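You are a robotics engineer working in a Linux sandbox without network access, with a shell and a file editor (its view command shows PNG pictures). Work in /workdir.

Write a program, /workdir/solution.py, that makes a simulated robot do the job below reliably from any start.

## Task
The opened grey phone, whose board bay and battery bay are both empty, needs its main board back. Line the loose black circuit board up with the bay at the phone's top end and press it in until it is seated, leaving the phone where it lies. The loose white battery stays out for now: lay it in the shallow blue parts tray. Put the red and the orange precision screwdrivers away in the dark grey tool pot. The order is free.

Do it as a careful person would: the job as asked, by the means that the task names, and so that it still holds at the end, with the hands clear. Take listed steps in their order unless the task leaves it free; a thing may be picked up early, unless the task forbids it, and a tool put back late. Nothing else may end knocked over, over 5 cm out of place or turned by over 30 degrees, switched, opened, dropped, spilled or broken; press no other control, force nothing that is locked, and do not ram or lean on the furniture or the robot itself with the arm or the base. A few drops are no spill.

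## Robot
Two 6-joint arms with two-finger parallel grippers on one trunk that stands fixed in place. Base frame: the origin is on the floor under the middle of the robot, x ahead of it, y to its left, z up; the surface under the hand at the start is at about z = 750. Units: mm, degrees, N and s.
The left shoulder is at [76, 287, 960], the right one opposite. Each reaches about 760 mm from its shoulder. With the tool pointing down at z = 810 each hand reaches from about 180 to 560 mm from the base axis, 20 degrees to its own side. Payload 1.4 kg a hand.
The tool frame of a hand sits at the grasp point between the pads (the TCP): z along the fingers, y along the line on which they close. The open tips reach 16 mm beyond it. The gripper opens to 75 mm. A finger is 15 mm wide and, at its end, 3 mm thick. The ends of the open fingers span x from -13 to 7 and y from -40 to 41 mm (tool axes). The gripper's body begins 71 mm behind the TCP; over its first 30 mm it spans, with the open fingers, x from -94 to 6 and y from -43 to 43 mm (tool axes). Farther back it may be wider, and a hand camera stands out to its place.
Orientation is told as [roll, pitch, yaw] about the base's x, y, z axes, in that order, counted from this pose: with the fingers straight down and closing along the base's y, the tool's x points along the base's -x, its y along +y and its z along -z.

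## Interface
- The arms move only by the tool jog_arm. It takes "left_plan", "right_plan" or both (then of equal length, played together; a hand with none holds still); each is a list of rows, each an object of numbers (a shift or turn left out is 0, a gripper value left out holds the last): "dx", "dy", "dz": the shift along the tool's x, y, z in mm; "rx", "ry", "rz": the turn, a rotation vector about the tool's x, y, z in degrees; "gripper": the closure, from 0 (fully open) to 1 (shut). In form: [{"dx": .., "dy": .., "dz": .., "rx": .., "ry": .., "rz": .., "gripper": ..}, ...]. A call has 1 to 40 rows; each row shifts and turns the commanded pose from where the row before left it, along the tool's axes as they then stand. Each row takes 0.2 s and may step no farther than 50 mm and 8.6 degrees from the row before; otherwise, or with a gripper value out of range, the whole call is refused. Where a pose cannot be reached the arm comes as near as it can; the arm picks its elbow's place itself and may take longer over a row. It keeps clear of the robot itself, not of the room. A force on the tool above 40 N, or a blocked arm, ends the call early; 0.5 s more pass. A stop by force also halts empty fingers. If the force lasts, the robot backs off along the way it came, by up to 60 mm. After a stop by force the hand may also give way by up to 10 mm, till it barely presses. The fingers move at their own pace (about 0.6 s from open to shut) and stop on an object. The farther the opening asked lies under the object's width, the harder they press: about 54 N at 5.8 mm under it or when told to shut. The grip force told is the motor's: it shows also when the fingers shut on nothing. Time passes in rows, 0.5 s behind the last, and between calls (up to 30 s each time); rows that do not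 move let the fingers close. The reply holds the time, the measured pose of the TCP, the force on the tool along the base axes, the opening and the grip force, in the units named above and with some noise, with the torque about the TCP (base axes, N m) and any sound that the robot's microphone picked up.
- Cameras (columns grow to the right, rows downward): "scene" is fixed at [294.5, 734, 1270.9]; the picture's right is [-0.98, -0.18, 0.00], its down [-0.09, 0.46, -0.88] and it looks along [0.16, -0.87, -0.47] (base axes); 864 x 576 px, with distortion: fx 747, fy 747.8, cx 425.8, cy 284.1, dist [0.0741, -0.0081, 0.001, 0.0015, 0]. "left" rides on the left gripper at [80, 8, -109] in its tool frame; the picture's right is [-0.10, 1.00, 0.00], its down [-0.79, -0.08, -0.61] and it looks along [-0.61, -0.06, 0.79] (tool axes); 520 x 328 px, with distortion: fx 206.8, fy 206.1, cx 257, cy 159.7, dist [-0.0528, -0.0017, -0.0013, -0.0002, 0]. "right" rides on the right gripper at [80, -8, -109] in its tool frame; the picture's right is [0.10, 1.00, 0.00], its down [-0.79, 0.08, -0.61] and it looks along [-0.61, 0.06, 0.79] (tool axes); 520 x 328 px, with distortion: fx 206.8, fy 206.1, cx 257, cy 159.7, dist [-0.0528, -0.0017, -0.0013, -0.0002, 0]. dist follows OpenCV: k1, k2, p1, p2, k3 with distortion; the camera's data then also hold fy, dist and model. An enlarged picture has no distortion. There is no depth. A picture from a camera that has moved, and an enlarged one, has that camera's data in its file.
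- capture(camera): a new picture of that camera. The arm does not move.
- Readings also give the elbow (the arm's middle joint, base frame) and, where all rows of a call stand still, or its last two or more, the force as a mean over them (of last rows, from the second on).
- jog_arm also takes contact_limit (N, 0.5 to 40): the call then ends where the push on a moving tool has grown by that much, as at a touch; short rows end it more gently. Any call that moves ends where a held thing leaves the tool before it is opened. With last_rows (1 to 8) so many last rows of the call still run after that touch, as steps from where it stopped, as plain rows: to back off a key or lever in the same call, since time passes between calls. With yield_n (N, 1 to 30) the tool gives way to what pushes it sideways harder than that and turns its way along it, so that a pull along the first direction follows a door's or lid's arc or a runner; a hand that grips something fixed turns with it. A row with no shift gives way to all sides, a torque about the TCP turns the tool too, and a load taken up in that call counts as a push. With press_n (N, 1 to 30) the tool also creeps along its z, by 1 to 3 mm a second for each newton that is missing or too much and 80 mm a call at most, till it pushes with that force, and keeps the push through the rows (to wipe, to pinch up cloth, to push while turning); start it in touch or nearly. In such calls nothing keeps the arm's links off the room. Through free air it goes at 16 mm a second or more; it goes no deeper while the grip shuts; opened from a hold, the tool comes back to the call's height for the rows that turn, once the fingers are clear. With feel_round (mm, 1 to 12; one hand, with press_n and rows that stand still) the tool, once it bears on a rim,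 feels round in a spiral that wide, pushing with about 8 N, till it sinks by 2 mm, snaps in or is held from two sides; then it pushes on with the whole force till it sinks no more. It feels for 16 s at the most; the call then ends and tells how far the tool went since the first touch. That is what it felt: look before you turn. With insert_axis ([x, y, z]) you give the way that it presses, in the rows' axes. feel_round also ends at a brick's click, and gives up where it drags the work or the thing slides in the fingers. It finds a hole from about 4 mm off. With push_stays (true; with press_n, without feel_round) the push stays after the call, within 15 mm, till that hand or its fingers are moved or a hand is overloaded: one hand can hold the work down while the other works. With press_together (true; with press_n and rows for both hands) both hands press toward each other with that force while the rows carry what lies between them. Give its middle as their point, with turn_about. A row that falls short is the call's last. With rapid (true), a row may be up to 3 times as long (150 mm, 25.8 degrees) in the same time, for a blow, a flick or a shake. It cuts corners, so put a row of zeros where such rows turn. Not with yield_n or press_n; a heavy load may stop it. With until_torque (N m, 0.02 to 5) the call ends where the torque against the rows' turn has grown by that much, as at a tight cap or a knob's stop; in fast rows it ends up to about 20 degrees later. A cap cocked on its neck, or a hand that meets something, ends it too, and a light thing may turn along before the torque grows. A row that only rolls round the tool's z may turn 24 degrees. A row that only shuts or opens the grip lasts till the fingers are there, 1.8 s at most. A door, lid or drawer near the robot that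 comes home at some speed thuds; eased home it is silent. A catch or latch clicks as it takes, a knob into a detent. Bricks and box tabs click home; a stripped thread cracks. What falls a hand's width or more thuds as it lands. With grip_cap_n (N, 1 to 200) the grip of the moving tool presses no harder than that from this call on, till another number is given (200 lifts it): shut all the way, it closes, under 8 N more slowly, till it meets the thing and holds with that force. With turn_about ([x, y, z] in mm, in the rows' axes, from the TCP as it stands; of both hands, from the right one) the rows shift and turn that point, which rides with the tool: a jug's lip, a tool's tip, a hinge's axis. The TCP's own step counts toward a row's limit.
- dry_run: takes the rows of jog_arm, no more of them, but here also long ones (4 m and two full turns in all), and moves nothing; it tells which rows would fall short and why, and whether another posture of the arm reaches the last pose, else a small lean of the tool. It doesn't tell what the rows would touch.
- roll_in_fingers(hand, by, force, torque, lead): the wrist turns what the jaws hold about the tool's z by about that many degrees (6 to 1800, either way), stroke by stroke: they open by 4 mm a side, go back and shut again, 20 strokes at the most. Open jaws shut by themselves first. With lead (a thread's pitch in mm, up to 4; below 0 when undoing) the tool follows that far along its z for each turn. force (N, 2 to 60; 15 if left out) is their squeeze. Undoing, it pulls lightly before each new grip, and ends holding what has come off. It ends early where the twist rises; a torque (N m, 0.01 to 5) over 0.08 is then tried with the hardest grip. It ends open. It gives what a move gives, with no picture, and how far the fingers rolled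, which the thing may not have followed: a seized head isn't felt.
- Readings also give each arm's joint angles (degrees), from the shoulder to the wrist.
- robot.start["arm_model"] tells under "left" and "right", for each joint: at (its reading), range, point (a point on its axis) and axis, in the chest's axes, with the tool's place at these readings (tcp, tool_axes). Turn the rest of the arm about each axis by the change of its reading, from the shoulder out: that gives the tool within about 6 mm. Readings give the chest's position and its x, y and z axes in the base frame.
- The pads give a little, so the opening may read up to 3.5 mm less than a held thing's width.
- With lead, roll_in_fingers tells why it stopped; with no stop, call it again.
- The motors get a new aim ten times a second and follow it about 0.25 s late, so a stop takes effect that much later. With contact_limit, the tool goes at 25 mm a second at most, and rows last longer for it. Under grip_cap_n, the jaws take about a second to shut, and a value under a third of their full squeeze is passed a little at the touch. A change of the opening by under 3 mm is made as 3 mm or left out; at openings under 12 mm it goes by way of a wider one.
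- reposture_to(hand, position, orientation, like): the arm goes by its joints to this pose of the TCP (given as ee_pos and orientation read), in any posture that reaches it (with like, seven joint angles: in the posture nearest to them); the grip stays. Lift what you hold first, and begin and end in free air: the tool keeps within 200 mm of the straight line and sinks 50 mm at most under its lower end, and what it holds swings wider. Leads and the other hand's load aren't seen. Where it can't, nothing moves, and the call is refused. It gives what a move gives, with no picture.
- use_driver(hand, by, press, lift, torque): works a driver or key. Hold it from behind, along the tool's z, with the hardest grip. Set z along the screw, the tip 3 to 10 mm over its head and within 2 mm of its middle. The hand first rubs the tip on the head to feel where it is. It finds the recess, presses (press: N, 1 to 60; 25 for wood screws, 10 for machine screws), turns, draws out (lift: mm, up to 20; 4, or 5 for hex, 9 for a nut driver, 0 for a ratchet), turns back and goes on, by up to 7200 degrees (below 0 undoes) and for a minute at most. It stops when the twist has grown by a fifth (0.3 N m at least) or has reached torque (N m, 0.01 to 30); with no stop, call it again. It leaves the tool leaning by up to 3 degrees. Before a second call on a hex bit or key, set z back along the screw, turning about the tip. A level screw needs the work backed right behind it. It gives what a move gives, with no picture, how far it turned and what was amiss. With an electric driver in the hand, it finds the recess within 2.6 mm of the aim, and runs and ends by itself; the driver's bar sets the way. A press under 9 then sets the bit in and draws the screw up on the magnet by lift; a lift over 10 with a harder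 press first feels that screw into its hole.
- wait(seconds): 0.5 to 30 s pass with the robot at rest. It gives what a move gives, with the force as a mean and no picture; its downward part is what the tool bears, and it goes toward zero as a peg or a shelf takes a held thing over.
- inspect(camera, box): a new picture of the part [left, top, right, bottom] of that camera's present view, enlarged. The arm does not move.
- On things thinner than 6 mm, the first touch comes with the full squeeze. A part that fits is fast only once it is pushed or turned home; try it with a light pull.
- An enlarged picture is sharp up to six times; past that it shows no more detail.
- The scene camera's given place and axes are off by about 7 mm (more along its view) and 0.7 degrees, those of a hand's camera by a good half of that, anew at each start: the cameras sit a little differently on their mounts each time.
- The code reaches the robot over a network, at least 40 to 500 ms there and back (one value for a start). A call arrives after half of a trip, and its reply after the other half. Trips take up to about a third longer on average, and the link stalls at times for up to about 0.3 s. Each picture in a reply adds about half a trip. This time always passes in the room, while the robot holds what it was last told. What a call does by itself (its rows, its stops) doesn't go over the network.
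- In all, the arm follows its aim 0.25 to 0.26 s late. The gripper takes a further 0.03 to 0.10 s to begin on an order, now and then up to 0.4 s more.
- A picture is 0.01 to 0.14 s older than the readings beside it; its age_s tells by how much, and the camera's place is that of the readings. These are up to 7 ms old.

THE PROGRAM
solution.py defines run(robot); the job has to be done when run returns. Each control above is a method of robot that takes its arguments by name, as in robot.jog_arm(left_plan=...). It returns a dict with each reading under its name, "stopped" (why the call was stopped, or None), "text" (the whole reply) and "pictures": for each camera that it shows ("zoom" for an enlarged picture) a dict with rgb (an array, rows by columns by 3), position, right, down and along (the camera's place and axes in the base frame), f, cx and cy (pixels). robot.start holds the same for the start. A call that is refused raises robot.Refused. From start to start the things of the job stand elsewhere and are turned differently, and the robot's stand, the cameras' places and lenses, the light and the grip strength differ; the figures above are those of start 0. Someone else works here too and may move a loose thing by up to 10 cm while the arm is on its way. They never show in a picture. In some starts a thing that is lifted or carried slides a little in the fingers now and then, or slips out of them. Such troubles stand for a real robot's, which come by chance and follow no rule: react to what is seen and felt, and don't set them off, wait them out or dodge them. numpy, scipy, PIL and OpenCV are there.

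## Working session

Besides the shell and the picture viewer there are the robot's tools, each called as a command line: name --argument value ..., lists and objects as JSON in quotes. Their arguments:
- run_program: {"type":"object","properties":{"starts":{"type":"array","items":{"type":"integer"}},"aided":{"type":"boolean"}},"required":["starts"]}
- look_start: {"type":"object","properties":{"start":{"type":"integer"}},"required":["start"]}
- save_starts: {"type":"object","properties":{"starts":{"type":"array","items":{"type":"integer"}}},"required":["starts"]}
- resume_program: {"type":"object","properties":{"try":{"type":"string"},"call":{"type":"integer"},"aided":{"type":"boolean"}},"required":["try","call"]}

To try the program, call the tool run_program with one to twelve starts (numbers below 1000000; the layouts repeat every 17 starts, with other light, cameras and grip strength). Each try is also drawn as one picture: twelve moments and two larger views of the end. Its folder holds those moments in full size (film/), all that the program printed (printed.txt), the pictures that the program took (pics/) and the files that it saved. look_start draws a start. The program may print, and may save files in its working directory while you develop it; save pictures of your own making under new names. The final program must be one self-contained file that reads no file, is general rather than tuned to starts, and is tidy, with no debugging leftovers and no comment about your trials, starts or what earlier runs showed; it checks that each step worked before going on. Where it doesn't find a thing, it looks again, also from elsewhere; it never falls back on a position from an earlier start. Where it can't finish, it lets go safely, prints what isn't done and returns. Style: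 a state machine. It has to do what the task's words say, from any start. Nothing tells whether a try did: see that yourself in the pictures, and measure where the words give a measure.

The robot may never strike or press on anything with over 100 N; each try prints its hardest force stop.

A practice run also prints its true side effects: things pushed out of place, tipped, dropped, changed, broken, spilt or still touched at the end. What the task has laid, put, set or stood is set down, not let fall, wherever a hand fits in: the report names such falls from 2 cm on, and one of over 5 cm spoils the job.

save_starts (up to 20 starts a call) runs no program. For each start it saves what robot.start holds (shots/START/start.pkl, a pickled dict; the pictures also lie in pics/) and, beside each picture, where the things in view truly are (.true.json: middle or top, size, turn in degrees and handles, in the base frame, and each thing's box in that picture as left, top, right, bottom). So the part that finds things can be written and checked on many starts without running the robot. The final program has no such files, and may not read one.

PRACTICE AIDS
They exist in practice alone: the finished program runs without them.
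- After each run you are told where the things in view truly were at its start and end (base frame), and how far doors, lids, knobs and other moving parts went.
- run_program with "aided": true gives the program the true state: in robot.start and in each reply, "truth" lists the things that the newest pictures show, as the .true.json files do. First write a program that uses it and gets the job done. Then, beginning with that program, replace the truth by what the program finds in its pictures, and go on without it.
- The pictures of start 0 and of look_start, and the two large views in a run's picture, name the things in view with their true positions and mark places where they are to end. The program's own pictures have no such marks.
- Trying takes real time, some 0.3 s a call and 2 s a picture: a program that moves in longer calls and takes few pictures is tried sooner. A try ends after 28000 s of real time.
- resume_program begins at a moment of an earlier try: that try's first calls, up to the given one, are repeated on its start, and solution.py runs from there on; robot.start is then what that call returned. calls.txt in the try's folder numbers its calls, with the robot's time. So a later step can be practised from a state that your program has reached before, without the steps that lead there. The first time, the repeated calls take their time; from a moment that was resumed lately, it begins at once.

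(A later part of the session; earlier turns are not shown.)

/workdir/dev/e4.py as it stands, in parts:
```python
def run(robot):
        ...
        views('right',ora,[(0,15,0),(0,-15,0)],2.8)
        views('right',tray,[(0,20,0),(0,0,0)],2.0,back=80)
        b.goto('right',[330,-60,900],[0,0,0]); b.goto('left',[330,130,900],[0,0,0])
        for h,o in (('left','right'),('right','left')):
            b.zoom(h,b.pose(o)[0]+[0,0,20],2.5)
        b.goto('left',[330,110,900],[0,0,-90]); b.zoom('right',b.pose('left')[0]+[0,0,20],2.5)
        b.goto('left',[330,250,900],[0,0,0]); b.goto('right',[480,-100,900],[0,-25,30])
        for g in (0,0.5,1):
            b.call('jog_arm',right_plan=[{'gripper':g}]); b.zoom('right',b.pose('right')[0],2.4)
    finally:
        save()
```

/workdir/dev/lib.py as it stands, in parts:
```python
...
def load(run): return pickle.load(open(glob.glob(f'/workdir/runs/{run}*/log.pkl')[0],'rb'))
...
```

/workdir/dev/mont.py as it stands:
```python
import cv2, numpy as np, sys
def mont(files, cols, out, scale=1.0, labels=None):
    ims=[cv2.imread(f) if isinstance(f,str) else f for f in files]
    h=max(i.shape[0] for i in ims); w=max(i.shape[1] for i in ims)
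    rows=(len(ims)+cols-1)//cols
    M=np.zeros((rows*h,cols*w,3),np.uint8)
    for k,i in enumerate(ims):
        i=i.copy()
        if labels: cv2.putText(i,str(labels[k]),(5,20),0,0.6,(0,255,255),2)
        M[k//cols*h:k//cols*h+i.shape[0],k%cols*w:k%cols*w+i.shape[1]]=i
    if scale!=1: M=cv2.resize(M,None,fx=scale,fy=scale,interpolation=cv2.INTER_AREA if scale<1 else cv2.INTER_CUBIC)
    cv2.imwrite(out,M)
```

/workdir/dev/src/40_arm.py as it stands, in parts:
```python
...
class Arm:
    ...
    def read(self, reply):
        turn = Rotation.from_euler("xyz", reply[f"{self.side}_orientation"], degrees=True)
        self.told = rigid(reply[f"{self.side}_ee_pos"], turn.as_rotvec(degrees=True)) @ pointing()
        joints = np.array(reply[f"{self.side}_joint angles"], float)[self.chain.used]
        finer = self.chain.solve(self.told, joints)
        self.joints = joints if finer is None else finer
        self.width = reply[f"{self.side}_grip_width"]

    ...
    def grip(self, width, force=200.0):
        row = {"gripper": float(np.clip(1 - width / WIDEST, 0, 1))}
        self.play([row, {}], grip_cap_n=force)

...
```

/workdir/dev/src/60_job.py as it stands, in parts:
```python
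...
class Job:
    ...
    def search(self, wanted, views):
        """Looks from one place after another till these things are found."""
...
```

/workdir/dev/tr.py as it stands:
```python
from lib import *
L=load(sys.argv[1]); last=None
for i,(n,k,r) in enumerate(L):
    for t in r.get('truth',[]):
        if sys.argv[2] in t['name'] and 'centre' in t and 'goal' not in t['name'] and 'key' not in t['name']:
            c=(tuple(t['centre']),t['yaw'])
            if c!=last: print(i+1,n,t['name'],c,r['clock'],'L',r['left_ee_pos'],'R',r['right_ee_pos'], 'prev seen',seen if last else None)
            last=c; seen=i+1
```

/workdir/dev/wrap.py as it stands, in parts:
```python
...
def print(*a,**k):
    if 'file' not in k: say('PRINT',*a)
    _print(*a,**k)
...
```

run_program --starts '[100,101,102,103,104,105,106,107,108,109]' --aided true

```text
start 100: the program ran to its end; ended at 308 s after 228 calls; force stops 0; side effects: none; picture: runs/027_start100/film.png
truly, at the start (base frame, mm): red precision screwdriver middle [299.0, 206.0, 754.0], turned -90.0 degrees; grey tool pot middle [518.0, 208.0, 790.0], turned 102.0 degrees; orange precision screwdriver middle [414.0, -71.0, 755.0], turned -8.0 degrees; white phone battery middle [430.0, -149.0, 752.0], turned 0.0 degrees; blue parts tray top [301.0, -267.0, 752.0], turned -77.0 degrees; opened grey phone middle [232.0, -30.0, 753.0], turned -90.0 degrees; loudspeaker module middle [168.0, -50.0, 754.0], turned -90.0 degrees; black main board middle [419.0, 110.0, 752.0], turned -90.0 degrees; blue parts tray middle [301.0, -267.0, 758.0], turned -74.0 degrees; blue bottle cap middle [538.0, 379.0, 1061.0], turned -50.0 degrees; used tissue wad middle [596.0, -101.0, 753.0]; large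 water bottle middle [538.0, 379.0, 907.0], turned -50.0 degrees
truly, at the end (base frame, mm): red precision screwdriver middle [520.0, 217.0, 796.0], turned 173.0 degrees; grey tool pot middle [522.0, 213.0, 790.0], turned 101.0 degrees; orange precision screwdriver middle [524.0, 205.0, 796.0], turned -39.0 degrees; white phone battery middle [298.0, -269.0, 756.0], turned -164.0 degrees; blue parts tray top [302.0, -267.0, 752.0], turned -77.0 degrees; opened grey phone middle [231.0, -30.0, 753.0], turned -90.0 degrees; blue bottle cap middle [538.0, 379.0, 1061.0], turned -50.0 degrees; blue parts tray middle [302.0, -267.0, 758.0], turned -74.0 degrees; large water bottle middle [538.0, 379.0, 907.0], turned -50.0 degrees; black head mount plate middle [524.0, -395.0, 758.0], turned -86.0 degrees; short side strap middle [522.0, -359.0, 757.0]; light blue taped cable middle [536.0, -553.0, 713.0]; black head strap middle [568.0, -397.0, 759.0]
truly, parts that move: black phone power key slides from 0 (shut) to 1 (open) mm: -0 at the start, -0 to -0 on the way, -0 at the end; clear swing hood turns from 0 (shut) to 72 (open) degrees: -0 at the start, -0 to -0 on the way, -0 at the end; watch bracelet end turns from 0 (shut) to 100 (open) degrees: -0 at the start, -0 to -0 on the way, -0 at the end
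all is done

start 101: the program ran to its end; ended at 294 s after 241 calls; force stops 0; side effects: none; picture: runs/027_start101/film.png
truly, at the start (base frame, mm): red precision screwdriver middle [349.0, 256.0, 754.0], turned -90.0 degrees; grey tool pot middle [530.0, 299.0, 790.0], turned -48.0 degrees; orange precision screwdriver middle [464.0, -21.0, 755.0], turned -8.0 degrees; white phone battery middle [480.0, -99.0, 752.0], turned 0.0 degrees; blue parts tray top [313.0, -138.0, 752.0], turned 41.0 degrees; opened grey phone middle [282.0, 20.0, 753.0], turned -90.0 degrees; loudspeaker module middle [218.0, 0.0, 754.0], turned -90.0 degrees; blue parts tray middle [313.0, -138.0, 758.0], turned 44.0 degrees; black main board middle [469.0, 160.0, 752.0], turned -90.0 degrees; blue bottle cap middle [588.0, 429.0, 1061.0], turned -50.0 degrees; large water bottle middle [588.0, 429.0, 907.0], turned -50.0 degrees
truly, at the end (base frame, mm): grey tool pot middle [531.0, 299.0, 790.0], turned -48.0 degrees; white phone battery middle [314.0, -139.0, 756.0], turned -46.0 degrees; blue parts tray top [314.0, -139.0, 752.0], turned 40.0 degrees; opened grey phone middle [282.0, 20.0, 753.0], turned -90.0 degrees; blue bottle cap middle [588.0, 429.0, 1061.0], turned -50.0 degrees; large water bottle middle [588.0, 429.0, 907.0], turned -50.0 degrees
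truly, parts that move: clear swing hood turns from 0 (shut) to 72 (open) degrees: -0 at the start, -0 to -0 on the way, -0 at the end; watch bracelet end turns from 0 (shut) to 100 (open) degrees: -0 at the start, -0 to -0 on the way, -0 at the end
all is done

start 102: the program ran to its end; ended at 395 s after 258 calls; force stops 0; side effects: none; picture: runs/027_start102/film.png
truly, at the start (base frame, mm): red precision screwdriver middle [349.0, 206.0, 754.0], turned -90.0 degrees; grey tool pot middle [549.0, 218.0, 790.0], turned 36.0 degrees; orange precision screwdriver middle [464.0, -71.0, 755.0], turned -8.0 degrees; white phone battery middle [480.0, -149.0, 752.0], turned 0.0 degrees; blue parts tray top [320.0, -285.0, 752.0], turned -15.0 degrees; opened grey phone middle [282.0, -30.0, 753.0], turned -90.0 degrees; blue parts tray middle [320.0, -285.0, 758.0], turned -11.0 degrees; loudspeaker module middle [218.0, -50.0, 754.0], turned -90.0 degrees; black main board middle [469.0, 110.0, 752.0], turned -90.0 degrees; short side strap middle [572.0, -359.0, 757.0]; used tissue wad middle [646.0, -101.0, 753.0]; blue bottle cap middle [588.0, 379.0, 1061.0], turned -50.0 degrees; black head mount plate middle [574.0, -395.0, 758.0], turned -86.0 degrees
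truly, at the end (base frame, mm): red precision screwdriver middle [552.0, 226.0, 796.0], turned -95.0 degrees; grey tool pot middle [549.0, 218.0, 790.0], turned 35.0 degrees; orange precision screwdriver middle [544.0, 224.0, 796.0], turned 40.0 degrees; white phone battery middle [325.0, -290.0, 756.0], turned -96.0 degrees; blue parts tray top [323.0, -290.0, 752.0], turned -15.0 degrees; opened grey phone middle [282.0, -30.0, 753.0], turned -90.0 degrees; blue parts tray middle [323.0, -290.0, 758.0], turned -11.0 degrees; blue bottle cap middle [588.0, 379.0, 1061.0], turned -50.0 degrees; large water bottle middle [588.0, 379.0, 907.0], turned -50.0 degrees; black head mount plate middle [574.0, -395.0, 758.0], turned -86.0 degrees
truly, parts that move: clear swing hood turns from 0 (shut) to 72 (open) degrees: -0 at the start, -0 to -0 on the way, -0 at the end; watch bracelet end turns from 0 (shut) to 100 (open) degrees: -0 at the start, -0 to -0 on the way, -0 at the end
lay_in_tray: stopped in row 12 (right hand): the held thing left the tool; the commanded pose is now the measured one
lay_in_tray: stopped in row 8 (right hand): the held thing left the tool; the commanded pose is now the measured one
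all is done

start 103: the program ran to its end; ended at 292 s after 227 calls; force stops 0; side effects: none; picture: runs/027_start103/film.png
truly, at the start (base frame, mm): red precision screwdriver middle [349.0, 256.0, 754.0], turned -90.0 degrees; grey tool pot middle [625.0, 311.0, 790.0], turned -116.0 degrees; orange precision screwdriver middle [464.0, -21.0, 755.0], turned -8.0 degrees; white phone battery middle [480.0, -99.0, 752.0], turned 0.0 degrees; blue parts tray top [396.0, -222.0, 752.0], turned 72.0 degrees; opened grey phone middle [282.0, 20.0, 753.0], turned -90.0 degrees; loudspeaker module middle [218.0, 0.0, 754.0], turned -90.0 degrees; black main board middle [469.0, 160.0, 752.0], turned -90.0 degrees; blue parts tray middle [396.0, -222.0, 758.0], turned 76.0 degrees; blue bottle cap middle [588.0, 429.0, 1061.0], turned -50.0 degrees; large water bottle middle [588.0, 429.0, 907.0], turned -50.0 degrees
truly, at the end (base frame, mm): red precision screwdriver middle [626.0, 315.0, 796.0], turned -22.0 degrees; grey tool pot middle [626.0, 312.0, 790.0], turned -117.0 degrees; orange precision screwdriver middle [618.0, 323.0, 797.0], turned -41.0 degrees; white phone battery middle [400.0, -223.0, 756.0], turned -14.0 degrees; blue parts tray top [400.0, -223.0, 752.0], turned 72.0 degrees; opened grey phone middle [282.0, 20.0, 753.0], turned -90.0 degrees; blue bottle cap middle [588.0, 429.0, 1061.0], turned -50.0 degrees; large water bottle middle [588.0, 429.0, 907.0], turned -50.0 degrees; blue parts tray middle [400.0, -223.0, 758.0], turned 76.0 degrees
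truly, parts that move: clear swing hood turns from 0 (shut) to 72 (open) degrees: -0 at the start, -0 to -0 on the way, -0 at the end; watch bracelet end turns from 0 (shut) to 100 (open) degrees: -0 at the start, -0 to -0 on the way, -0 at the end
all is done

start 104: the program ran to its end; ended at 386 s after 248 calls; force stops 0; side effects: none; picture: runs/027_start104/film.png
truly, at the start (base frame, mm): red precision screwdriver middle [399.0, 256.0, 754.0], turned -90.0 degrees; grey tool pot middle [604.0, 237.0, 790.0], turned 45.0 degrees; orange precision screwdriver middle [514.0, -21.0, 755.0], turned -8.0 degrees; white phone battery middle [530.0, -99.0, 752.0], turned 0.0 degrees; blue parts tray top [423.0, -151.0, 752.0], turned 99.0 degrees; opened grey phone middle [332.0, 20.0, 753.0], turned -90.0 degrees; loudspeaker module middle [268.0, 0.0, 754.0], turned -90.0 degrees; blue parts tray middle [423.0, -151.0, 758.0], turned 103.0 degrees; black main board middle [519.0, 160.0, 752.0], turned -90.0 degrees; blue bottle cap middle [638.0, 429.0, 1061.0], turned -50.0 degrees
truly, at the end (base frame, mm): red precision screwdriver middle [610.0, 242.0, 796.0], turned 115.0 degrees; grey tool pot middle [608.0, 237.0, 790.0], turned 44.0 degrees; orange precision screwdriver middle [609.0, 231.0, 796.0], turned 114.0 degrees; white phone battery middle [421.0, -149.0, 756.0], turned 12.0 degrees; blue parts tray top [420.0, -152.0, 752.0], turned 99.0 degrees; opened grey phone middle [332.0, 20.0, 753.0], turned -90.0 degrees; blue bottle cap middle [638.0, 429.0, 1061.0], turned -50.0 degrees; large water bottle middle [638.0, 429.0, 907.0], turned -50.0 degrees
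truly, parts that move: clear swing hood turns from 0 (shut) to 72 (open) degrees: -0 at the start, -0 to -0 on the way, -0 at the end
all is done

start 105: the program ran to its end; ended at 264 s after 197 calls; force stops 0; side effects: none; picture: runs/027_start105/film.png
truly, at the start (base frame, mm): red precision screwdriver middle [299.0, 306.0, 754.0], turned -90.0 degrees; grey tool pot middle [485.0, 334.0, 790.0], turned 55.0 degrees; orange precision screwdriver middle [414.0, 29.0, 755.0], turned -8.0 degrees; white phone battery middle [430.0, -49.0, 752.0], turned 0.0 degrees; blue parts tray top [399.0, -137.0, 752.0], turned -4.0 degrees; opened grey phone middle [232.0, 70.0, 753.0], turned -90.0 degrees; black main board middle [419.0, 210.0, 752.0], turned -90.0 degrees; blue parts tray middle [399.0, -137.0, 758.0], turned 0.0 degrees; loudspeaker module middle [168.0, 50.0, 754.0], turned -90.0 degrees; blue bottle cap middle [538.0, 479.0, 1061.0], turned -50.0 degrees; large water bottle middle [538.0, 479.0, 907.0], turned -50.0 degrees; short side strap middle [522.0, -259.0, 757.0]; used tissue wad middle [596.0, -1.0, 753.0]; black head mount plate middle [524.0, -295.0, 758.0], turned -86.0 degrees; green main board middle [616.0, -100.0, 755.0], turned 112.0 degrees; steel wristwatch middle [732.0, 262.0, 899.0], turned -62.0 degrees
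truly, at the end (base frame, mm): red precision screwdriver middle [490.0, 328.0, 796.0], turned -72.0 degrees; grey tool pot middle [486.0, 334.0, 790.0], turned 55.0 degrees; orange precision screwdriver middle [485.0, 340.0, 796.0], turned 18.0 degrees; white phone battery middle [400.0, -139.0, 756.0], turned -90.0 degrees; blue parts tray top [399.0, -138.0, 752.0], turned -4.0 degrees; opened grey phone middle [232.0, 70.0, 753.0], turned -90.0 degrees; blue bottle cap middle [538.0, 479.0, 1061.0], turned -50.0 degrees; large water bottle middle [538.0, 479.0, 907.0], turned -50.0 degrees; light blue taped cable middle [536.0, -453.0, 713.0]
truly, parts that move: watch bracelet end turns from 0 (shut) to 100 (open) degrees: -0 at the start, -0 to -0 on the way, -0 at the end; clear swing hood turns from 0 (shut) to 72 (open) degrees: -0 at the start, -0 to -0 on the way, -0 at the end
all is done

start 106: the program ran to its end; ended at 516 s after 349 calls; force stops 0; side effects: none; picture: runs/027_start106/film.png
truly, at the start (base frame, mm): red precision screwdriver middle [499.0, 256.0, 754.0], turned -90.0 degrees; grey tool pot middle [734.0, 286.0, 790.0], turned 53.0 degrees; orange precision screwdriver middle [614.0, -21.0, 755.0], turned -8.0 degrees; white phone battery middle [630.0, -99.0, 752.0], turned 0.0 degrees; blue parts tray top [533.0, -227.0, 752.0], turned -140.0 degrees; opened grey phone middle [432.0, 20.0, 753.0], turned -90.0 degrees; loudspeaker module middle [368.0, 0.0, 754.0], turned -90.0 degrees; blue parts tray middle [533.0, -227.0, 758.0], turned -137.0 degrees
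truly, at the end (base frame, mm): red precision screwdriver middle [737.0, 289.0, 796.0], turned 44.0 degrees; grey tool pot middle [736.0, 287.0, 790.0], turned 53.0 degrees; orange precision screwdriver middle [740.0, 296.0, 798.0], turned 64.0 degrees; white phone battery middle [538.0, -230.0, 756.0], turned -47.0 degrees; blue parts tray top [535.0, -229.0, 752.0], turned -140.0 degrees; opened grey phone middle [431.0, 21.0, 753.0], turned -89.0 degrees
truly, parts that move: clear swing hood turns from 0 (shut) to 72 (open) degrees: -0 at the start, -0 to -0 on the way, -0 at the end; watch bracelet end turns from 0 (shut) to 100 (open) degrees: -0 at the start, -0 to -0 on the way, -0 at the end
all is done

start 107: the program ran to its end; ended at 288 s after 210 calls; force stops 0; side effects: none; picture: runs/027_start107/film.png
truly, at the start (base frame, mm): red precision screwdriver middle [299.0, 256.0, 754.0], turned -90.0 degrees; grey tool pot middle [480.0, 243.0, 790.0], turned -172.0 degrees; orange precision screwdriver middle [414.0, -21.0, 755.0], turned -8.0 degrees; white phone battery middle [430.0, -99.0, 752.0], turned 0.0 degrees; blue parts tray top [324.0, -246.0, 752.0], turned -146.0 degrees; opened grey phone middle [232.0, 20.0, 753.0], turned -90.0 degrees; loudspeaker module middle [168.0, 0.0, 754.0], turned -90.0 degrees; black main board middle [419.0, 160.0, 752.0], turned -90.0 degrees; blue parts tray middle [324.0, -246.0, 758.0], turned -142.0 degrees; blue bottle cap middle [538.0, 429.0, 1061.0], turned -50.0 degrees; large water bottle middle [538.0, 429.0, 907.0], turned -50.0 degrees; used tissue wad middle [596.0, -51.0, 753.0]; short side strap middle [522.0, -309.0, 757.0]; green main board middle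 [616.0, -150.0, 755.0], turned 112.0 degrees
truly, at the end (base frame, mm): red precision screwdriver middle [535.0, 318.0, 796.0], turned -79.0 degrees; grey tool pot middle [529.0, 320.0, 790.0], turned -169.0 degrees; orange precision screwdriver middle [528.0, 316.0, 797.0], turned 43.0 degrees; white phone battery middle [325.0, -246.0, 756.0], turned -51.0 degrees; blue parts tray top [324.0, -247.0, 752.0], turned -146.0 degrees; opened grey phone middle [232.0, 20.0, 753.0], turned -90.0 degrees; blue bottle cap middle [538.0, 429.0, 1061.0], turned -50.0 degrees; large water bottle middle [538.0, 429.0, 907.0], turned -50.0 degrees; blue parts tray middle [324.0, -247.0, 758.0], turned -142.0 degrees; black head mount plate middle [524.0, -345.0, 758.0], turned -86.0 degrees; light blue taped cable middle [536.0, -503.0, 713.0]
truly, parts that move: clear swing hood turns from 0 (shut) to 72 (open) degrees: -0 at the start, -0 to -0 on the way, -0 at the end; watch bracelet end turns from 0 (shut) to 100 (open) degrees: -0 at the start, -0 to -0 on the way, -0 at the end; grey phone power key slides from 0 (shut) to 1 (open) mm: -0 at the start, -0 to -0 on the way, -0 at the end
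all is done

start 108: the program ran to its end; ended at 501 s after 296 calls; force stops 1, the hardest at 40 N; side effects: none; picture: runs/027_start108/film.png
truly, at the start (base frame, mm): red precision screwdriver middle [399.0, 206.0, 754.0], turned -90.0 degrees; grey tool pot middle [588.0, 258.0, 790.0], turned 66.0 degrees; orange precision screwdriver middle [514.0, -71.0, 755.0], turned -8.0 degrees; white phone battery middle [530.0, -149.0, 752.0], turned 0.0 degrees; blue parts tray top [329.0, -238.0, 752.0], turned -178.0 degrees; opened grey phone middle [332.0, -30.0, 753.0], turned -90.0 degrees; loudspeaker module middle [268.0, -50.0, 754.0], turned -90.0 degrees; blue parts tray middle [329.0, -238.0, 758.0], turned -175.0 degrees; blue bottle cap middle [638.0, 379.0, 1061.0], turned -50.0 degrees; large water bottle middle [638.0, 379.0, 907.0], turned -50.0 degrees; black main board middle [519.0, 110.0, 752.0], turned -90.0 degrees
truly, at the end (base frame, mm): red precision screwdriver middle [595.0, 258.0, 796.0], turned -81.0 degrees; grey tool pot middle [592.0, 259.0, 790.0], turned 66.0 degrees; orange precision screwdriver middle [590.0, 271.0, 797.0], turned -100.0 degrees; white phone battery middle [322.0, -242.0, 756.0], turned -86.0 degrees; blue parts tray top [324.0, -244.0, 752.0], turned -180.0 degrees; opened grey phone middle [332.0, -29.0, 753.0], turned -89.0 degrees; blue parts tray middle [324.0, -244.0, 758.0], turned -176.0 degrees; blue bottle cap middle [638.0, 379.0, 1061.0], turned -50.0 degrees
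truly, parts that move: clear swing hood turns from 0 (shut) to 72 (open) degrees: -0 at the start, -0 to -0 on the way, -0 at the end; watch bracelet end turns from 0 (shut) to 100 (open) degrees: -0 at the start, -0 to -0 on the way, -0 at the end; grey phone power key slides from 0 (shut) to 1 (open) mm: -0 at the start, -0 to -0 on the way, -0 at the end
lay_in_tray: stopped in row 12 (right hand): the held thing left the tool; the commanded pose is now the measured one
fetch: stopped in row 1 (right hand): the force on the tool passed its limit at 40 N (the readings are from after the stop); the commanded pose is now the measured one
all is done

start 109: the program ran to its end; ended at 377 s after 259 calls; force stops 0; side effects: none; picture: runs/027_start109/film.png
truly, at the start (base frame, mm): red precision screwdriver middle [299.0, 306.0, 754.0], turned -90.0 degrees; grey tool pot middle [486.0, 320.0, 790.0], turned 8.0 degrees; orange precision screwdriver middle [414.0, 30.0, 755.0], turned -8.0 degrees; white phone battery middle [430.0, -49.0, 752.0], turned 0.0 degrees; blue parts tray top [258.0, -124.0, 752.0], turned 156.0 degrees; opened grey phone middle [232.0, 70.0, 753.0], turned -90.0 degrees; black head mount plate middle [524.0, -294.0, 758.0], turned -86.0 degrees; short side strap middle [522.0, -259.0, 757.0]; black head strap middle [568.0, -296.0, 759.0]; blue parts tray middle [258.0, -124.0, 758.0], turned 159.0 degrees; light blue taped cable middle [536.0, -453.0, 713.0]; blue bottle cap middle [538.0, 479.0, 1061.0], turned -50.0 degrees; black main board middle [419.0, 210.0, 752.0], turned -90.0 degrees; purple back cover middle [665.0, -214.0, 758.0], turned 89.0 degrees; dark blue phone middle [664.0, -205.0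, 754.0], turned 90.0 degrees; green main board middle [616.0, -100.0, 755.0], turned 112.0 degrees
truly, at the end (base frame, mm): red precision screwdriver middle [498.0, 322.0, 796.0], turned -133.0 degrees; grey tool pot middle [495.0, 321.0, 790.0], turned 7.0 degrees; orange precision screwdriver middle [495.0, 329.0, 796.0], turned -59.0 degrees; white phone battery middle [259.0, -128.0, 756.0], turned -111.0 degrees; blue parts tray top [258.0, -124.0, 752.0], turned 156.0 degrees; opened grey phone middle [232.0, 70.0, 753.0], turned -90.0 degrees; blue bottle cap middle [538.0, 479.0, 1061.0], turned -50.0 degrees; large water bottle middle [538.0, 479.0, 907.0], turned -50.0 degrees; light blue taped cable middle [536.0, -453.0, 713.0]
truly, parts that move: watch bracelet end turns from 0 (shut) to 100 (open) degrees: -0 at the start, -0 to -0 on the way, -0 at the end; clear swing hood turns from 0 (shut) to 72 (open) degrees: -0 at the start, -0 to -0 on the way, -0 at the end; black phone power key slides from 0 (shut) to 1 (open) mm: -0 at the start, -0 to -0 on the way, -0 at the end; grey phone power key slides from 0 (shut) to 1 (open) mm: -0 at the start, -0 to -0 on the way, -0 at the end
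lay_in_tray: stopped in row 7 (right hand): the held thing left the tool; the commanded pose is now the measured one
all is done
```

```bash
cd /workdir; python3 dev/s.py 027 | grep -v "all is done" | grep -v '^ *$'; grep -h "shows" runs/027_start101/dev.txt; python3 dev/tr.py 027_start101 "orange prec" 2>&1 | tail -3 | cut -c1-150;  python3 dev/tr.py 027_start101 "red prec" 2>&1 | tail -3| cut -c1-150; sed -n '/LAY_IN_TRAY/,$p' runs/027_start108/dev.txt | grep -v scenepot | cut -c1-200
```

```text
027_start100 | B@25: a t lu cb p snap14 cb | R@69: a t ln a t t pot cp | O@133: a a t ln a t pot cp | T@193: a a t tray ct FINISH 
027_start101 | B@33: a t lu cb p snap20 cb | R@85: a t (h-) ln a t pot cp | O@146: a t ln a t pot cp | T@211: a t tray ct FINISH 
027_start102 | B@25: a t lu cb p snap23 cb | R@77: a t ln a t pot cp | O@133: a t ln a a t pot cp | T@200: a t tray 
   213 PRINT lay_in_tray: stopped in row 12 (right hand): the held thing left the tool; the commanded pose is now the measu
    RECOVER a t tray 
   239 PRINT lay_in_tray: stopped in row 8 (right hand): the held thing left the tool; the commanded pose is now the measur
    RECOVER a VISIT_HOME ct FINISH 
027_start103 | B@38: a t lu cb p snap24 cb | R@84: a t ln a t pot cp | O@138: a t ln a t pot cp | T@200: a t tray ct FINISH 
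027_start104 | B@29: a t lu cb p snap25 cb | R@78: a t ln a t pot cp | O@133: a t ln a t pot cp | T@195: a FETCH a t tray ct FINISH 
027_start105 | B@35: a a t lu cb p snap17 cb | R@78: a a t (h-) ln a t pot cp | O@136: a t pot cp | T@167: a t tray ct FINISH 
027_start106 | B@58: a t lu cb p snap14 cb | R@109: n n n n n n n n n n a t t ln a t pot cp | O@204: a t (h-) ln a t pot cp | T@265: a FETCH a FETCH a t tray ct FINISH 
027_start107 | B@23: a t lu cb p snap14 cb | R@62: a t (h-) ln a t pot cp | O@117: a t ln a t pot cp | T@179: a t tray ct FINISH 
027_start108 | B@26: a t lu cb p snap18 cb | R@85: a t ln a t pot cp | O@140: a a t t ln a t pot cp | T@215: a a t tray 
   236 PRINT lay_in_tray: stopped in row 12 (right hand): the held thing left the tool; the commanded pose is now the measu
    RECOVER a FETCH 
   263 PRINT fetch: stopped in row 1 (right hand): the force on the tool passed its limit at 40 N (the readings are from af
    RECOVER a t tray ct FINISH 
027_start109 | B@34: a t lu cb p snap21 cb | R@78: a t (h-) ln a t pot cp | O@137: a t ln a t pot cp | T@197: a n a t tray 
   220 PRINT lay_in_tray: stopped in row 7 (right hand): the held thing left the tool; the commanded pose is now the measur
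    RECOVER a t tray ct FINISH 
136   handle_shows False
146   shows True
202   handle_shows False
211   shows True
200 jog_arm orange precision screwdriver ((531.0, 304.0, 805.0), 35.0) 238.5 L [532.1, 303.2, 842.3] R [210.2, -519.5, 1009.5] prev seen 199
201 jog_arm orange precision screwdriver ((532.0, 304.0, 807.0), 35.0) 239.2 L [533.6, 302.5, 845.1] R [210.2, -519.5, 1009.5] prev seen 200
203 jog_arm orange precision screwdriver ((538.0, 302.0, 798.0), 87.0) 240.5 L [534.2, 302.5, 845.8] R [210.2, -519.5, 1009.5] prev seen 202
135 jog_arm red precision screwdriver ((532.0, 296.0, 808.0), 36.0) 150.9 L [533.3, 296.3, 844.2] R [210.2, -519.9, 1010.9] prev seen 134
137 jog_arm red precision screwdriver ((534.0, 296.0, 796.0), 77.0) 152.0 L [533.1, 295.8, 844.1] R [210.2, -519.9, 1010.9] prev seen 136
203 jog_arm red precision screwdriver ((533.0, 295.0, 796.0), 79.0) 240.5 L [534.2, 302.5, 845.8] R [210.2, -519.5, 1009.5] prev seen 202
235 LAY_IN_TRAY battery
236    !! ['stopped in row 12 (right hand): the held thing left the tool; the commanded pose is now the measured one'] [2.4, 0.4, 0.3]
236 PRINT lay_in_tray: stopped in row 12 (right hand): the held thing left the tool; the commanded pose is now the measured one
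236 RECOVER battery
239   release [368.8 -221.8 813.9 | -0.0 -1.2 14.5] 0.0
247   sight r battery OK m 0.58 sup 0.95 sh 0.82 [395.8 -216.3 760.8 | -12.5 11.2 -71.4]err [-4.1 -1.1] true [401, -215, 764] y-72 t16
247 LOCATE battery
247 APPROACH battery
247   plan None
247 FETCH battery
247   drag [59.7 -6.3  0. ] [398.0 -215.8 780.7 | 0.0 0.0 14.0]
250   sight r battery OK m 0.64 sup 0.95 sh 1.00 [395.9 -214.6 760.2 | -11.8 10.4 -71.9]err [-4.1  0.6] true [401, -215, 764] y-72 t16
255   touch [0.1 0.4 2.9] [-1.2, -0.8, 6.0]
263    !! ['stopped in row 1 (right hand): the force on the tool passed its limit at 40 N (the readings are from after the stop); the commanded pose is now the measured one'] [2.0, 1.4, 1.1]
263 PRINT fetch: stopped in row 1 (right hand): the force on the tool passed its limit at 40 N (the readings are from after the stop); the commanded pose is now the measured one
263 RECOVER battery
270   sight r battery OK m 0.59 sup 0.81 sh 1.00 X1 [420.4 -221.2 750.0 | 0.0 0.0 -86.6]err [-2.6 -0.2] true [423, -221, 752] y-86 t0
270 LOCATE battery
270 APPROACH battery
270   plan ('right', Grasp(cost=0.0, along=0, yaw=90, lean=0, roll=0, width=61.5, opening=75.0, across=0.0, up=0.0), 'None')
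274   sight r battery OK m 0.59 sup 0.75 sh 1.00 X1 [419.7 -220.0 750.0 | 0.0 0.0 -87.0]err [-3.3  1. ] true [423, -221, 752] y-86 t0
274 TAKE battery
276   sight r battery OK m 0.58 sup 0.88 sh 1.00 X1 [419.8 -219.1 750.0 | 0.0 0.0 -86.6]err [-3.2  1.9] true [423, -221, 752] y-86 t0
279   touch [ 0.5 -0.6  2.1] [3.8, 0.4, 7.7]
282   hand True m 0.53 sup 0.96 sh 0.80 w 61.4 [-0.5 -2.4 -1.9 | 1.0 -0.8 -0.6] err [-4.8  4.2] true [424, -225, 782] y-86 t0
282 LAY_IN_TRAY battery
285   sight r tray OK m 0.61 sup 1.00 sh 0.51 X2 [320.1 -239.3 750.0 | 0.0 0.0 3.3]err [-3.9  2.7] true [324, -242, 758] y-176 t0
286   hand True m 0.51 sup 0.95 sh 0.80 w 61.4 [-0.5 -2.4 -2.0 | 1.1 -0.8 -0.5] err [-4.2  3.4] true [345, -232, 792] y-85 t2
289   touch [-2.8  0.1  0.8] [-0.9, 0.0, 7.2]
290   release [320.7 -238.8 771.4 | 0.8 1.5 3.9] 61.4
293 CHECK_TRAY battery
295   sight r battery OK m 0.57 sup 0.71 sh 1.00 [318.6 -240.8 750.7 | 1.7 -2.8 -86.1]err [-3.6  1.2] true [322, -242, 756] y-86 t0
296   sight r tray OK m 0.81 sup 0.88 sh 0.89 X0 [321.4 -243.5 750.0 | 0.0 0.0 3.5]err [-2.6  0.5] true [324, -244, 758] y-176 t0
296 FINISH battery
297 PRINT all is done
```

```bash
cd /workdir/dev; cat > f1.py <<'E'
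from lib import *
L=load(sys.argv[1]); side=sys.argv[4]
for i in range(int(sys.argv[2]),int(sys.argv[3])+1):
    n,k,r=L[i-1]
    if side+'_ee_pos' not in r: print(i,n); continue
    rows=k.get(side+'_plan',[]); tot={q:round(sum(x.get(q,0) for x in rows),1) for q in ('dx','dy','dz','rx','ry','rz')}
    T=[(t['centre'],t['tilt']) for t in r.get('truth',[]) if sys.argv[5] in t['name'] and 'centre' in t]
    print(i,n,len(rows),list(tot.values()),r[side+'_ee_pos'],r[side+'_orientation'],r[side+'_wrist_force'],T[:1],r[side+'_joint angles'])
E
python3 f1.py 027_start108 251 266 right "white phone"
```

```text
251 jog_arm 2 [0, 0, 0, 0, 0, 0] [401.6, -216.4, 801.1] [-0.2, -1.5, 14.5] [-2.1, -0.4, 1.1] [([401.0, -215.0, 764.0], 16)] [13.9, 35.8, 0.0, 99.4, 43.3, 90.2, -0.6]
252 jog_arm 1 [-0.1, 5.0, 12.0, 0.2, -0.0, 0.3] [404.3, -213.1, 791.1] [-0.2, -1.8, 14.2] [3.4, -0.1, -0.2] [([401.0, -215.0, 764.0], 16)] [14.2, 37.3, 0.0, 99.5, 41.4, 90.2, 0.0]
253 jog_arm 1 [-2.3, -2.9, -6.7, -0.2, -1.2, -0.2] [403.6, -215.1, 790.7] [-0.2, -1.7, 14.1] [4.2, 1.2, -1.5] [([401.0, -215.0, 764.0], 16)] [14.0, 37.2, 0.0, 99.7, 41.3, 90.2, -0.1]
254 jog_arm 6 [5.3, 3.0, 20.8, -0.0, 1.3, -0.2] [402.6, -213.3, 782.2] [-0.2, -2.2, 14.3] [1.5, -0.9, 5.4] [([401.0, -215.0, 764.0], 16)] [14.3, 37.7, 0.0, 101.1, 39.0, 90.2, -0.1]
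255 jog_arm 1 [2.2, -0.3, 3.6, -0.1, 0.3, 0.2] [402.5, -213.7, 781.9] [-0.2, -2.2, 14.3] [-1.2, -0.8, 6.0] [([401.0, -215.0, 764.0], 16)] [14.2, 37.8, 0.0, 101.1, 39.0, 90.2, 0.0]
256 jog_arm 1 [-6.5, -2.3, 5.0, -0.0, -0.4, -0.2] [403.2, -215.3, 781.6] [-0.1, -1.6, 14.4] [-2.9, -0.6, 9.1] [([401.0, -215.0, 764.0], 16)] [14.0, 38.4, 0.0, 100.2, 39.8, 90.1, -0.4]
257 jog_arm 1 [-5.5, -2.7, 0.8, 0.2, 0.0, 0.0] [403.7, -215.5, 781.3] [-0.1, -0.5, 14.4] [-6.6, -1.0, 9.3] [([401.0, -215.0, 764.0], 16)] [13.9, 39.4, 0.0, 98.7, 41.4, 90.1, -0.4]
258 jog_arm 1 [-5.5, -2.1, 0.8, -0.0, 0.0, -0.0] [410.7, -216.4, 777.0] [-0.2, -0.6, 14.3] [-3.5, 0.0, 8.0] [([408.0, -216.0, 760.0], 11)] [13.6, 41.0, 0.0, 96.9, 41.5, 90.2, -0.7]
259 jog_arm 1 [-5.3, -0.9, 4.9, -0.4, 0.0, 0.0] [420.1, -220.5, 776.8] [-1.4, -1.4, 14.8] [-3.7, -0.4, 13.3] [([418.0, -221.0, 760.0], 11)] [13.3, 41.8, 0.0, 95.3, 41.4, 91.4, -1.5]
260 jog_arm 1 [-5.5, -1.7, 0.9, -0.0, 0.0, 0.6] [423.0, -222.0, 777.0] [-1.2, -0.1, 14.4] [-4.6, -1.4, 9.6] [([420.0, -223.0, 760.0], 12)] [12.8, 43.4, 0.0, 92.6, 43.8, 91.1, -1.6]
261 jog_arm 1 [-5.5, -2.5, 0.3, -0.0, 0.0, -0.6] [424.7, -221.1, 776.5] [-0.7, 0.2, 14.4] [-4.3, -1.4, 9.6] [([421.0, -222.0, 760.0], 12)] [12.7, 44.1, 0.0, 91.5, 44.6, 90.7, -1.7]
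262 jog_arm 1 [-5.5, -2.1, 1.0, -0.0, 0.0, 0.0] [425.2, -221.5, 776.1] [-0.3, 1.4, 14.3] [-5.5, -1.2, 9.6] [([422.0, -222.0, 760.0], 11)] [12.5, 45.3, 0.0, 89.6, 46.6, 90.4, -1.8]
263 jog_arm 1 [-5.5, -2.1, 0.9, -0.0, 0.0, 0.0] [429.9, -220.7, 770.1] [-0.6, 0.6, 14.3] [2.0, 1.4, 1.1] [([423.0, -221.0, 752.0], 0)] [12.6, 46.2, 0.0, 89.4, 45.0, 90.6, -1.7]
264 jog_arm 7 [-4.7, -0.6, -57.6, 0.0, -1.3, -0.0] [431.7, -220.5, 819.1] [-0.5, 0.2, 14.2] [0.4, 0.6, -2.6] [([423.0, -221.0, 752.0], 0)] [12.5, 41.0, 0.0, 86.1, 53.1, 90.5, -1.8]
265 reposture_to 0 [0, 0, 0, 0, 0, 0] [432.0, -220.2, 818.5] [-0.5, 0.1, 14.3] [0.0, 0.2, -0.3] [([423.0, -221.0, 752.0], 0)] [12.6, 41.1, 0.0, 86.1, 52.9, 90.5, -1.7]
266 jog_arm 2 [0, 0, 0, 0, 0, 0] [432.0, -220.2, 818.5] [-0.5, 0.1, 14.3] [0.1, -0.2, 0.5] [([423.0, -221.0, 752.0], 0)] [12.6, 41.1, 0.0, 86.1, 52.9, 90.5, -1.8]
```

```bash
cd /workdir; grep -H "PRINT.*left the tool\|PRINT.*not in the fingers" runs/*/dev.txt | cut -c6-130 | sed 's/dev.txt//; s/stopped in //; s/the held thing.*//' ; ls -d runs/*/dev.txt | wc -l
```

```text
012_start17/:163 PRINT take: the red screwdriver is not in the fingers
012_start17/:323 PRINT take: the battery is not in the fingers
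016_start20/:230 PRINT stand_in_pot: the red screwdriver is not in the fingers
016_start20/:279 PRINT take: row 6 (left hand): 
016_start21/:276 PRINT lay_in_tray: row 9 (right hand): 
016_start21/:304 PRINT take: the battery is not in the fingers
018_start22/: 60 PRINT take: row 3 (left hand): 
018_start22/: 68 PRINT recover: the main board is not in the fingers
018_start22/: 76 PRINT take: the main board is not in the fingers
018_start22/:269 PRINT take: the main board is not in the fingers
018_start22/:283 PRINT take: the main board is not in the fingers
018_start22/:300 PRINT take: the main board is not in the fingers
018_start22/:314 PRINT take: the main board is not in the fingers
018_start23/:225 PRINT take: row 6 (right hand): 
019_start46/: 50 PRINT line_up: row 1 (left hand): 
020_start49/:465 PRINT take: row 5 (right hand): 
020_start49/:484 PRINT take: row 5 (right hand): 
020_start50/:286 PRINT take: the main board is not in the fingers
020_start50/:543 PRINT take: the main board is not in the fingers
020_start50/:561 PRINT take: the main board is not in the fingers
020_start50/:578 PRINT take: the main board is not in the fingers
020_start50/:647 PRINT take: the main board is not in the fingers
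022_start57/:226 PRINT lay_in_tray: row 6 (right hand): 
023_start59/:213 PRINT lay_in_tray: row 6 (right hand): 
023_start61/:234 PRINT lay_in_tray: row 11 (right hand): 
026_start83/:220 PRINT lay_in_tray: row 26 (right hand): 
027_start102/:213 PRINT lay_in_tray: row 12 (right hand): 
027_start102/:239 PRINT lay_in_tray: row 8 (right hand): 
027_start108/:236 PRINT lay_in_tray: row 12 (right hand): 
027_start109/:220 PRINT lay_in_tray: row 7 (right hand): 
72
```

```bash
cd /workdir/dev; cat > f2.py <<'E'
from lib import *
import re
for d in sorted(glob.glob('/workdir/runs/*/dev.txt')):
    run=d.split('/')[-2]
    if run[:3] not in sys.argv[1:]: continue
    lines=open(d).read().split('\n'); L=load(run+'')if False else pickle.load(open(d.replace('dev.txt','log.pkl'),'rb'))
    for j,l in enumerate(lines):
        if 'LAY_IN_TRAY' in l:
            i=int(l[:3]); hand=lines[j-1]; touch=lines[j-2]
            nxt=[x for x in lines[j+1:j+9] if 'hand ' in x or 'left the tool' in x][0]
            g=max(k for k in range(i) if L[k][0]=='jog_arm' and L[k][1].get('grip_cap_n')==25)
            side='right' if 'right_plan' in L[g][1] else 'left'
            r=L[g][2]; r2=L[g+1][2]
            e=int(nxt[:3]); re_=[L[k][2] for k in range(g,e) if 'clock' in L[k][2]][-1]
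            f=lambda s:(re.search(r'w \S+ (\[.*?\])',s) or [0,'-'])[1]
            print(run[1:3]+run[9:],'SLIP' if 'left the' in nxt else '    ','w',r[side+'_grip_width'],'F',r[side+'_finger_force'],r2[side+'_finger_force'],'dt %.1f'%(re_['clock']-r['clock']),f(hand),f(nxt) if 'left the' not in nxt else '', 'fz',L[g-1][2].get(side+'_wrist_force',[0,0,0])[2])
E
python3 f2.py 022 023 026 027
```

```text
2251      w 61.2 F 20.7 21.2 dt 5.8 [-0.5 0.3 -2.0 | -0.1 -0.3 -0.0] [-0.4 0.1 -1.8 | -0.2 -0.6 -0.2] fz 5.2
2252      w 61.2 F 20.7 20.3 dt 5.1 [0.0 -0.6 -1.2 | -0.7 -0.1 0.8] [-0.4 -0.5 -1.4 | -0.6 -0.4 0.7] fz 5.5
2253      w 61.2 F 22.0 22.3 dt 6.5 [-0.3 -2.5 -0.8 | 1.5 -0.8 -0.3] [-0.4 1.4 -1.9 | 0.1 -0.1 0.7] fz 4.6
2254      w 61.2 F 22.0 22.1 dt 6.8 [-0.4 1.0 -2.5 | 0.0 -0.4 -0.0] [-0.3 0.9 -2.4 | 0.2 -0.5 -0.1] fz 4.6
2256      w 61.2 F 20.9 21.0 dt 5.9 [-0.2 0.2 -0.7 | -1.0 -0.1 0.2] [-0.4 0.9 -2.0 | -0.1 -0.9 -0.1] fz 6.0
2257 SLIP w 61.4 F 21.4 21.2 dt 5.3 [0.1 -1.0 -1.1 | -0.2 0.4 0.1]  fz 6.1
2257      w 61.1 F 20.9 21.2 dt 5.7 [-0.3 -2.2 -1.5 | -1.0 -0.6 -0.7] [-0.3 -2.0 -4.6 | 2.3 0.2 0.3] fz 5.4
2352      w 61.2 F 21.3 21.2 dt 6.1 [0.0 -0.8 -1.2 | -0.7 -0.0 0.5] [-0.5 -0.7 -1.4 | -0.6 -0.3 0.3] fz 6.9
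2353      w 61.4 F 22.7 22.6 dt 10.1 [0.0 0.0 0.0 | 0.0 0.0 0.0] [-0.2 -1.1 -2.4 | 0.2 -1.5 0.6] fz 4.4
2358      w 61.2 F 25.8 25.6 dt 7.1 [-0.0 1.8 -1.3 | -0.3 -0.3 0.1] [-0.3 2.3 -2.1 | 0.3 -0.6 -0.2] fz 5.7
2359 SLIP w 61.0 F 24.1 23.8 dt 5.0 [-0.0 1.6 -1.3 | -0.9 0.0 0.4]  fz 5.2
2359      w 61.0 F 25.3 25.0 dt 7.2 [-0.3 0.3 -1.7 | -0.4 -0.5 -0.4] [-0.4 0.6 -2.2 | -0.3 -0.2 -0.1] fz 7.1
2360      w 61.2 F 22.0 22.3 dt 6.4 [-0.5 2.4 -2.2 | -0.1 -0.7 0.0] [-0.3 2.4 -2.2 | 0.0 -0.5 -0.1] fz 6.0
2361 SLIP w 61.0 F 21.8 21.6 dt 6.3 [-0.3 0.6 -0.7 | -0.3 -0.3 0.4]  fz 5.6
2361      w 61.3 F 21.2 21.4 dt 4.7 [-0.1 -0.3 -1.3 | -0.4 -0.1 -0.2] [-0.4 0.1 -2.1 | 0.2 -0.1 -0.1] fz 5.8
2672      w 61.3 F 22.7 21.7 dt 9.7 [-0.2 0.2 -2.4 | -0.0 -2.9 0.5] [-0.1 -0.1 -2.4 | -1.0 0.1 0.7] fz 4.4
2679      w 61.2 F 21.4 21.1 dt 11.4 [-0.1 -0.7 -2.0 | 0.1 -3.5 0.2] [-0.2 -0.7 -1.9 | 0.2 0.0 0.2] fz 5.6
2680      w 61.2 F 21.2 21.7 dt 7.4 [-0.2 0.3 -0.5 | -1.3 -0.1 -0.1] [-0.4 -0.1 -1.4 | 1.0 -0.8 -0.4] fz 5.8
2681      w 61.0 F 23.6 22.8 dt 5.3 [-0.0 -1.3 -1.8 | 0.2 -0.6 -0.0] [-0.2 -0.9 -1.2 | 0.7 -0.8 0.2] fz 4.7
2682      w 61.2 F 22.1 21.3 dt 8.3 [-0.1 -0.4 -1.2 | -0.6 0.1 0.4] [-0.4 0.0 -2.0 | -0.3 -0.1 0.4] fz 5.3
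2683 SLIP w 61.1 F 22.9 22.2 dt 9.6 [-0.1 0.9 -0.5 | -1.0 -0.3 -0.4]  fz 6.4
2683      w 61.1 F 22.1 21.8 dt 5.1 [-0.3 -1.1 -2.8 | -0.3 -1.3 0.4] [-0.3 -2.3 -2.4 | 1.1 -1.9 0.1] fz 13.1
2684      w 61.5 F 24.1 24.1 dt 5.2 [-0.1 1.0 0.9 | -1.5 -2.3 1.2] [-0.3 1.6 -0.1 | -0.6 -3.5 0.8] fz 5.5
27100      w 61.0 F 22.5 23.0 dt 7.7 [-0.2 2.1 -0.6 | -0.8 -0.3 -0.1] [-0.5 2.8 -1.8 | -0.1 -0.7 -0.2] fz 6.3
27101      w 61.1 F 23.3 23.2 dt 4.9 [-0.1 -0.5 -1.1 | -1.0 0.1 0.3] [-0.4 -0.2 -1.6 | -0.6 -0.5 -0.1] fz 4.8
27102 SLIP w 61.1 F 20.9 21.9 dt 6.1 [-0.1 1.1 -3.8 | -1.5 -0.1 -0.0]  fz 6.3
27102 SLIP w 61.4 F 21.6 21.1 dt 4.9 [-0.5 -0.1 -2.2 | -0.2 0.6 -0.2]  fz 6.0
27103      w 61.2 F 21.3 21.3 dt 4.3 [-0.6 -0.3 -2.2 | -0.1 -0.7 -0.4] [-0.5 -0.6 -1.6 | -0.6 -0.5 -0.3] fz 5.3
27104      w 61.2 F 22.7 23.1 dt 6.8 [-0.1 -2.2 -0.3 | 1.6 -0.4 -0.4] [-0.2 0.7 -1.3 | 0.3 0.1 0.3] fz 4.2
27105      w 61.2 F 21.0 21.2 dt 5.7 [-0.5 -1.3 -2.4 | 0.3 -0.4 -0.1] [-0.4 -1.5 -2.2 | 0.3 -0.4 -0.1] fz 4.9
27106      w 61.1 F 21.8 21.4 dt 5.3 [-0.3 -0.9 -2.0 | -0.5 -0.4 -0.2] [-0.3 -1.0 -1.9 | -0.6 -0.4 -0.2] fz 3.9
27107      w 61.1 F 20.8 20.9 dt 4.7 [-0.0 -0.6 -1.3 | -0.7 -0.1 0.4] [-0.4 -0.4 -1.8 | -0.2 -0.9 0.0] fz 5.9
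27108 SLIP w 61.2 F 21.8 21.4 dt 7.0 [-0.4 -0.8 -1.4 | -1.1 -0.2 -0.3]  fz 3.9
27108      w 61.4 F 21.4 21.6 dt 5.2 [-0.5 -2.4 -1.9 | 1.0 -0.8 -0.6] [-0.5 -2.4 -2.0 | 1.1 -0.8 -0.5] fz 7.7
27109 SLIP w 61.2 F 20.7 20.9 dt 5.5 [-0.3 -2.2 -2.0 | -1.3 0.2 0.3]  fz 5.7
27109      w 61.2 F 25.4 25.2 dt 6.5 [-0.4 -1.6 -1.7 | -0.6 -0.5 -0.0] [-0.4 -1.4 -2.0 | -0.4 -0.6 -0.2] fz 5.8
```

```bash
cd /workdir; ls runs/027_start105 runs/027_start105/film; ls runs/027_start105/pics | wc -l; sed -n 60,80p runs/027_start105/calls.txt | cut -c1-220; grep -c snap runs/027_start105/calls.txt; du -sh runs; df -h /workdir | tail -1; grep " bay " runs/027_start10*/dev.txt | cut -c1-210 | awk -F/ '{a[$2]=$0} END{for(k in a) print a[k]}'
```

```text
runs/027_start105:
calls.txt
dev.txt
film
film.png
log.pkl
pics
printed.txt
solution.py

runs/027_start105/film:
00_0s.png
01_21s.png
02_44s.png
03_62s.png
04_79s.png
05_95s.png
06_113s.png
07_141s.png
08_168s.png
09_201s.png
10_236s.png
11_264s.png
168
60 69.7 s inspect
61 71.4 s jog_arm
62 73.0 s jog_arm
63 73.9 s reposture_to
64 74.9 s jog_arm
65 75.0 s inspect
66 77.0 s jog_arm
67 79.0 s jog_arm
68 80.7 s jog_arm
69 81.5 s jog_arm
70 82.6 s jog_arm
71 83.6 s jog_arm
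72 84.7 s jog_arm
73 85.7 s jog_arm
74 86.5 s jog_arm
75 88.2 s jog_arm
76 89.8 s jog_arm
77 89.9 s inspect
78 95.1 s jog_arm
79 95.2 s inspect
80 96.4 s jog_arm
0
7.0G	runs
/dev/vda        252G  9.8G   72G  12% /
runs/027_start102/dev.txt: 77   bay [0.6 -0.6 3.9 | -0.5 -0.1 0.0] sup 0.75 sh 1.00 ph sup 0.85 sh 0.48 X0 (array([0., 0., 2.]), 0.0, 0, [753.0, 757.0])
runs/027_start103/dev.txt: 84   bay [0.8 -0.6 4.1 | -0.6 -3.2 -0.3] sup 0.82 sh 1.00 ph sup 0.91 sh 0.48 X0 (array([0., 0., 2.]), 0.0, 0, [753.0, 757.0])
runs/027_start104/dev.txt: 78   bay [0.7 -0.6 3.7 | -0.5 -0.5 -0.5] sup 0.77 sh 1.00 ph sup 0.84 sh 0.49 X0 (array([0., 0., 2.]), 0.0, 0, [753.0, 757.0])
runs/027_start105/dev.txt: 78   bay [0.6 -0.6 3.8 | -0.6 -0.5 -0.4] sup 0.81 sh 1.00 ph sup 0.86 sh 0.49 X0 (array([0., 0., 2.]), 0.0, 0, [753.0, 757.0])
runs/027_start106/dev.txt:109   bay [0.8 -0.6 4.5 | -0.4 -3.5 -0.3] sup 0.83 sh 1.00 ph sup 1.00 sh 0.45 X1 (array([0., 0., 2.]), -1.0, 0, [753.0, 757.0])
runs/027_start107/dev.txt: 62   bay [0.8 -0.2 4.4 | -0.4 -0.5 -0.1] sup 0.75 sh 1.00 ph sup 0.99 sh 0.46 X0 (array([0., 0., 2.]), 0.0, 0, [753.0, 757.0])
runs/027_start108/dev.txt: 85   bay [0.6 -0.6 4.0 | -0.6 -0.1 -1.2] sup 0.78 sh 1.00 ph sup 0.84 sh 0.49 X1 (array([0., 0., 2.]), -1.0, 0, [753.0, 757.0])
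runs/027_start109/dev.txt: 78   bay [0.7 -0.6 4.2 | -0.4 -3.1 0.1] sup 0.85 sh 1.00 ph sup 0.85 sh 0.49 X2 (array([0., 0., 2.]), 0.0, 0, [753.0, 757.0])
runs/027_start100/dev.txt: 69   bay [0.6 -0.6 3.9 | -0.8 -1.1 -0.8] sup 0.80 sh 1.00 ph sup 0.88 sh 0.49 X1 (array([0., 1., 2.]), 0.0, 0, [753.0, 757.0])
runs/027_start101/dev.txt: 85   bay [0.6 -0.6 4.1 | -0.4 -0.3 -0.4] sup 0.76 sh 1.00 ph sup 0.86 sh 0.46 X1 (array([0., 0., 2.]), 0.0, 0, [753.0, 757.0])
```

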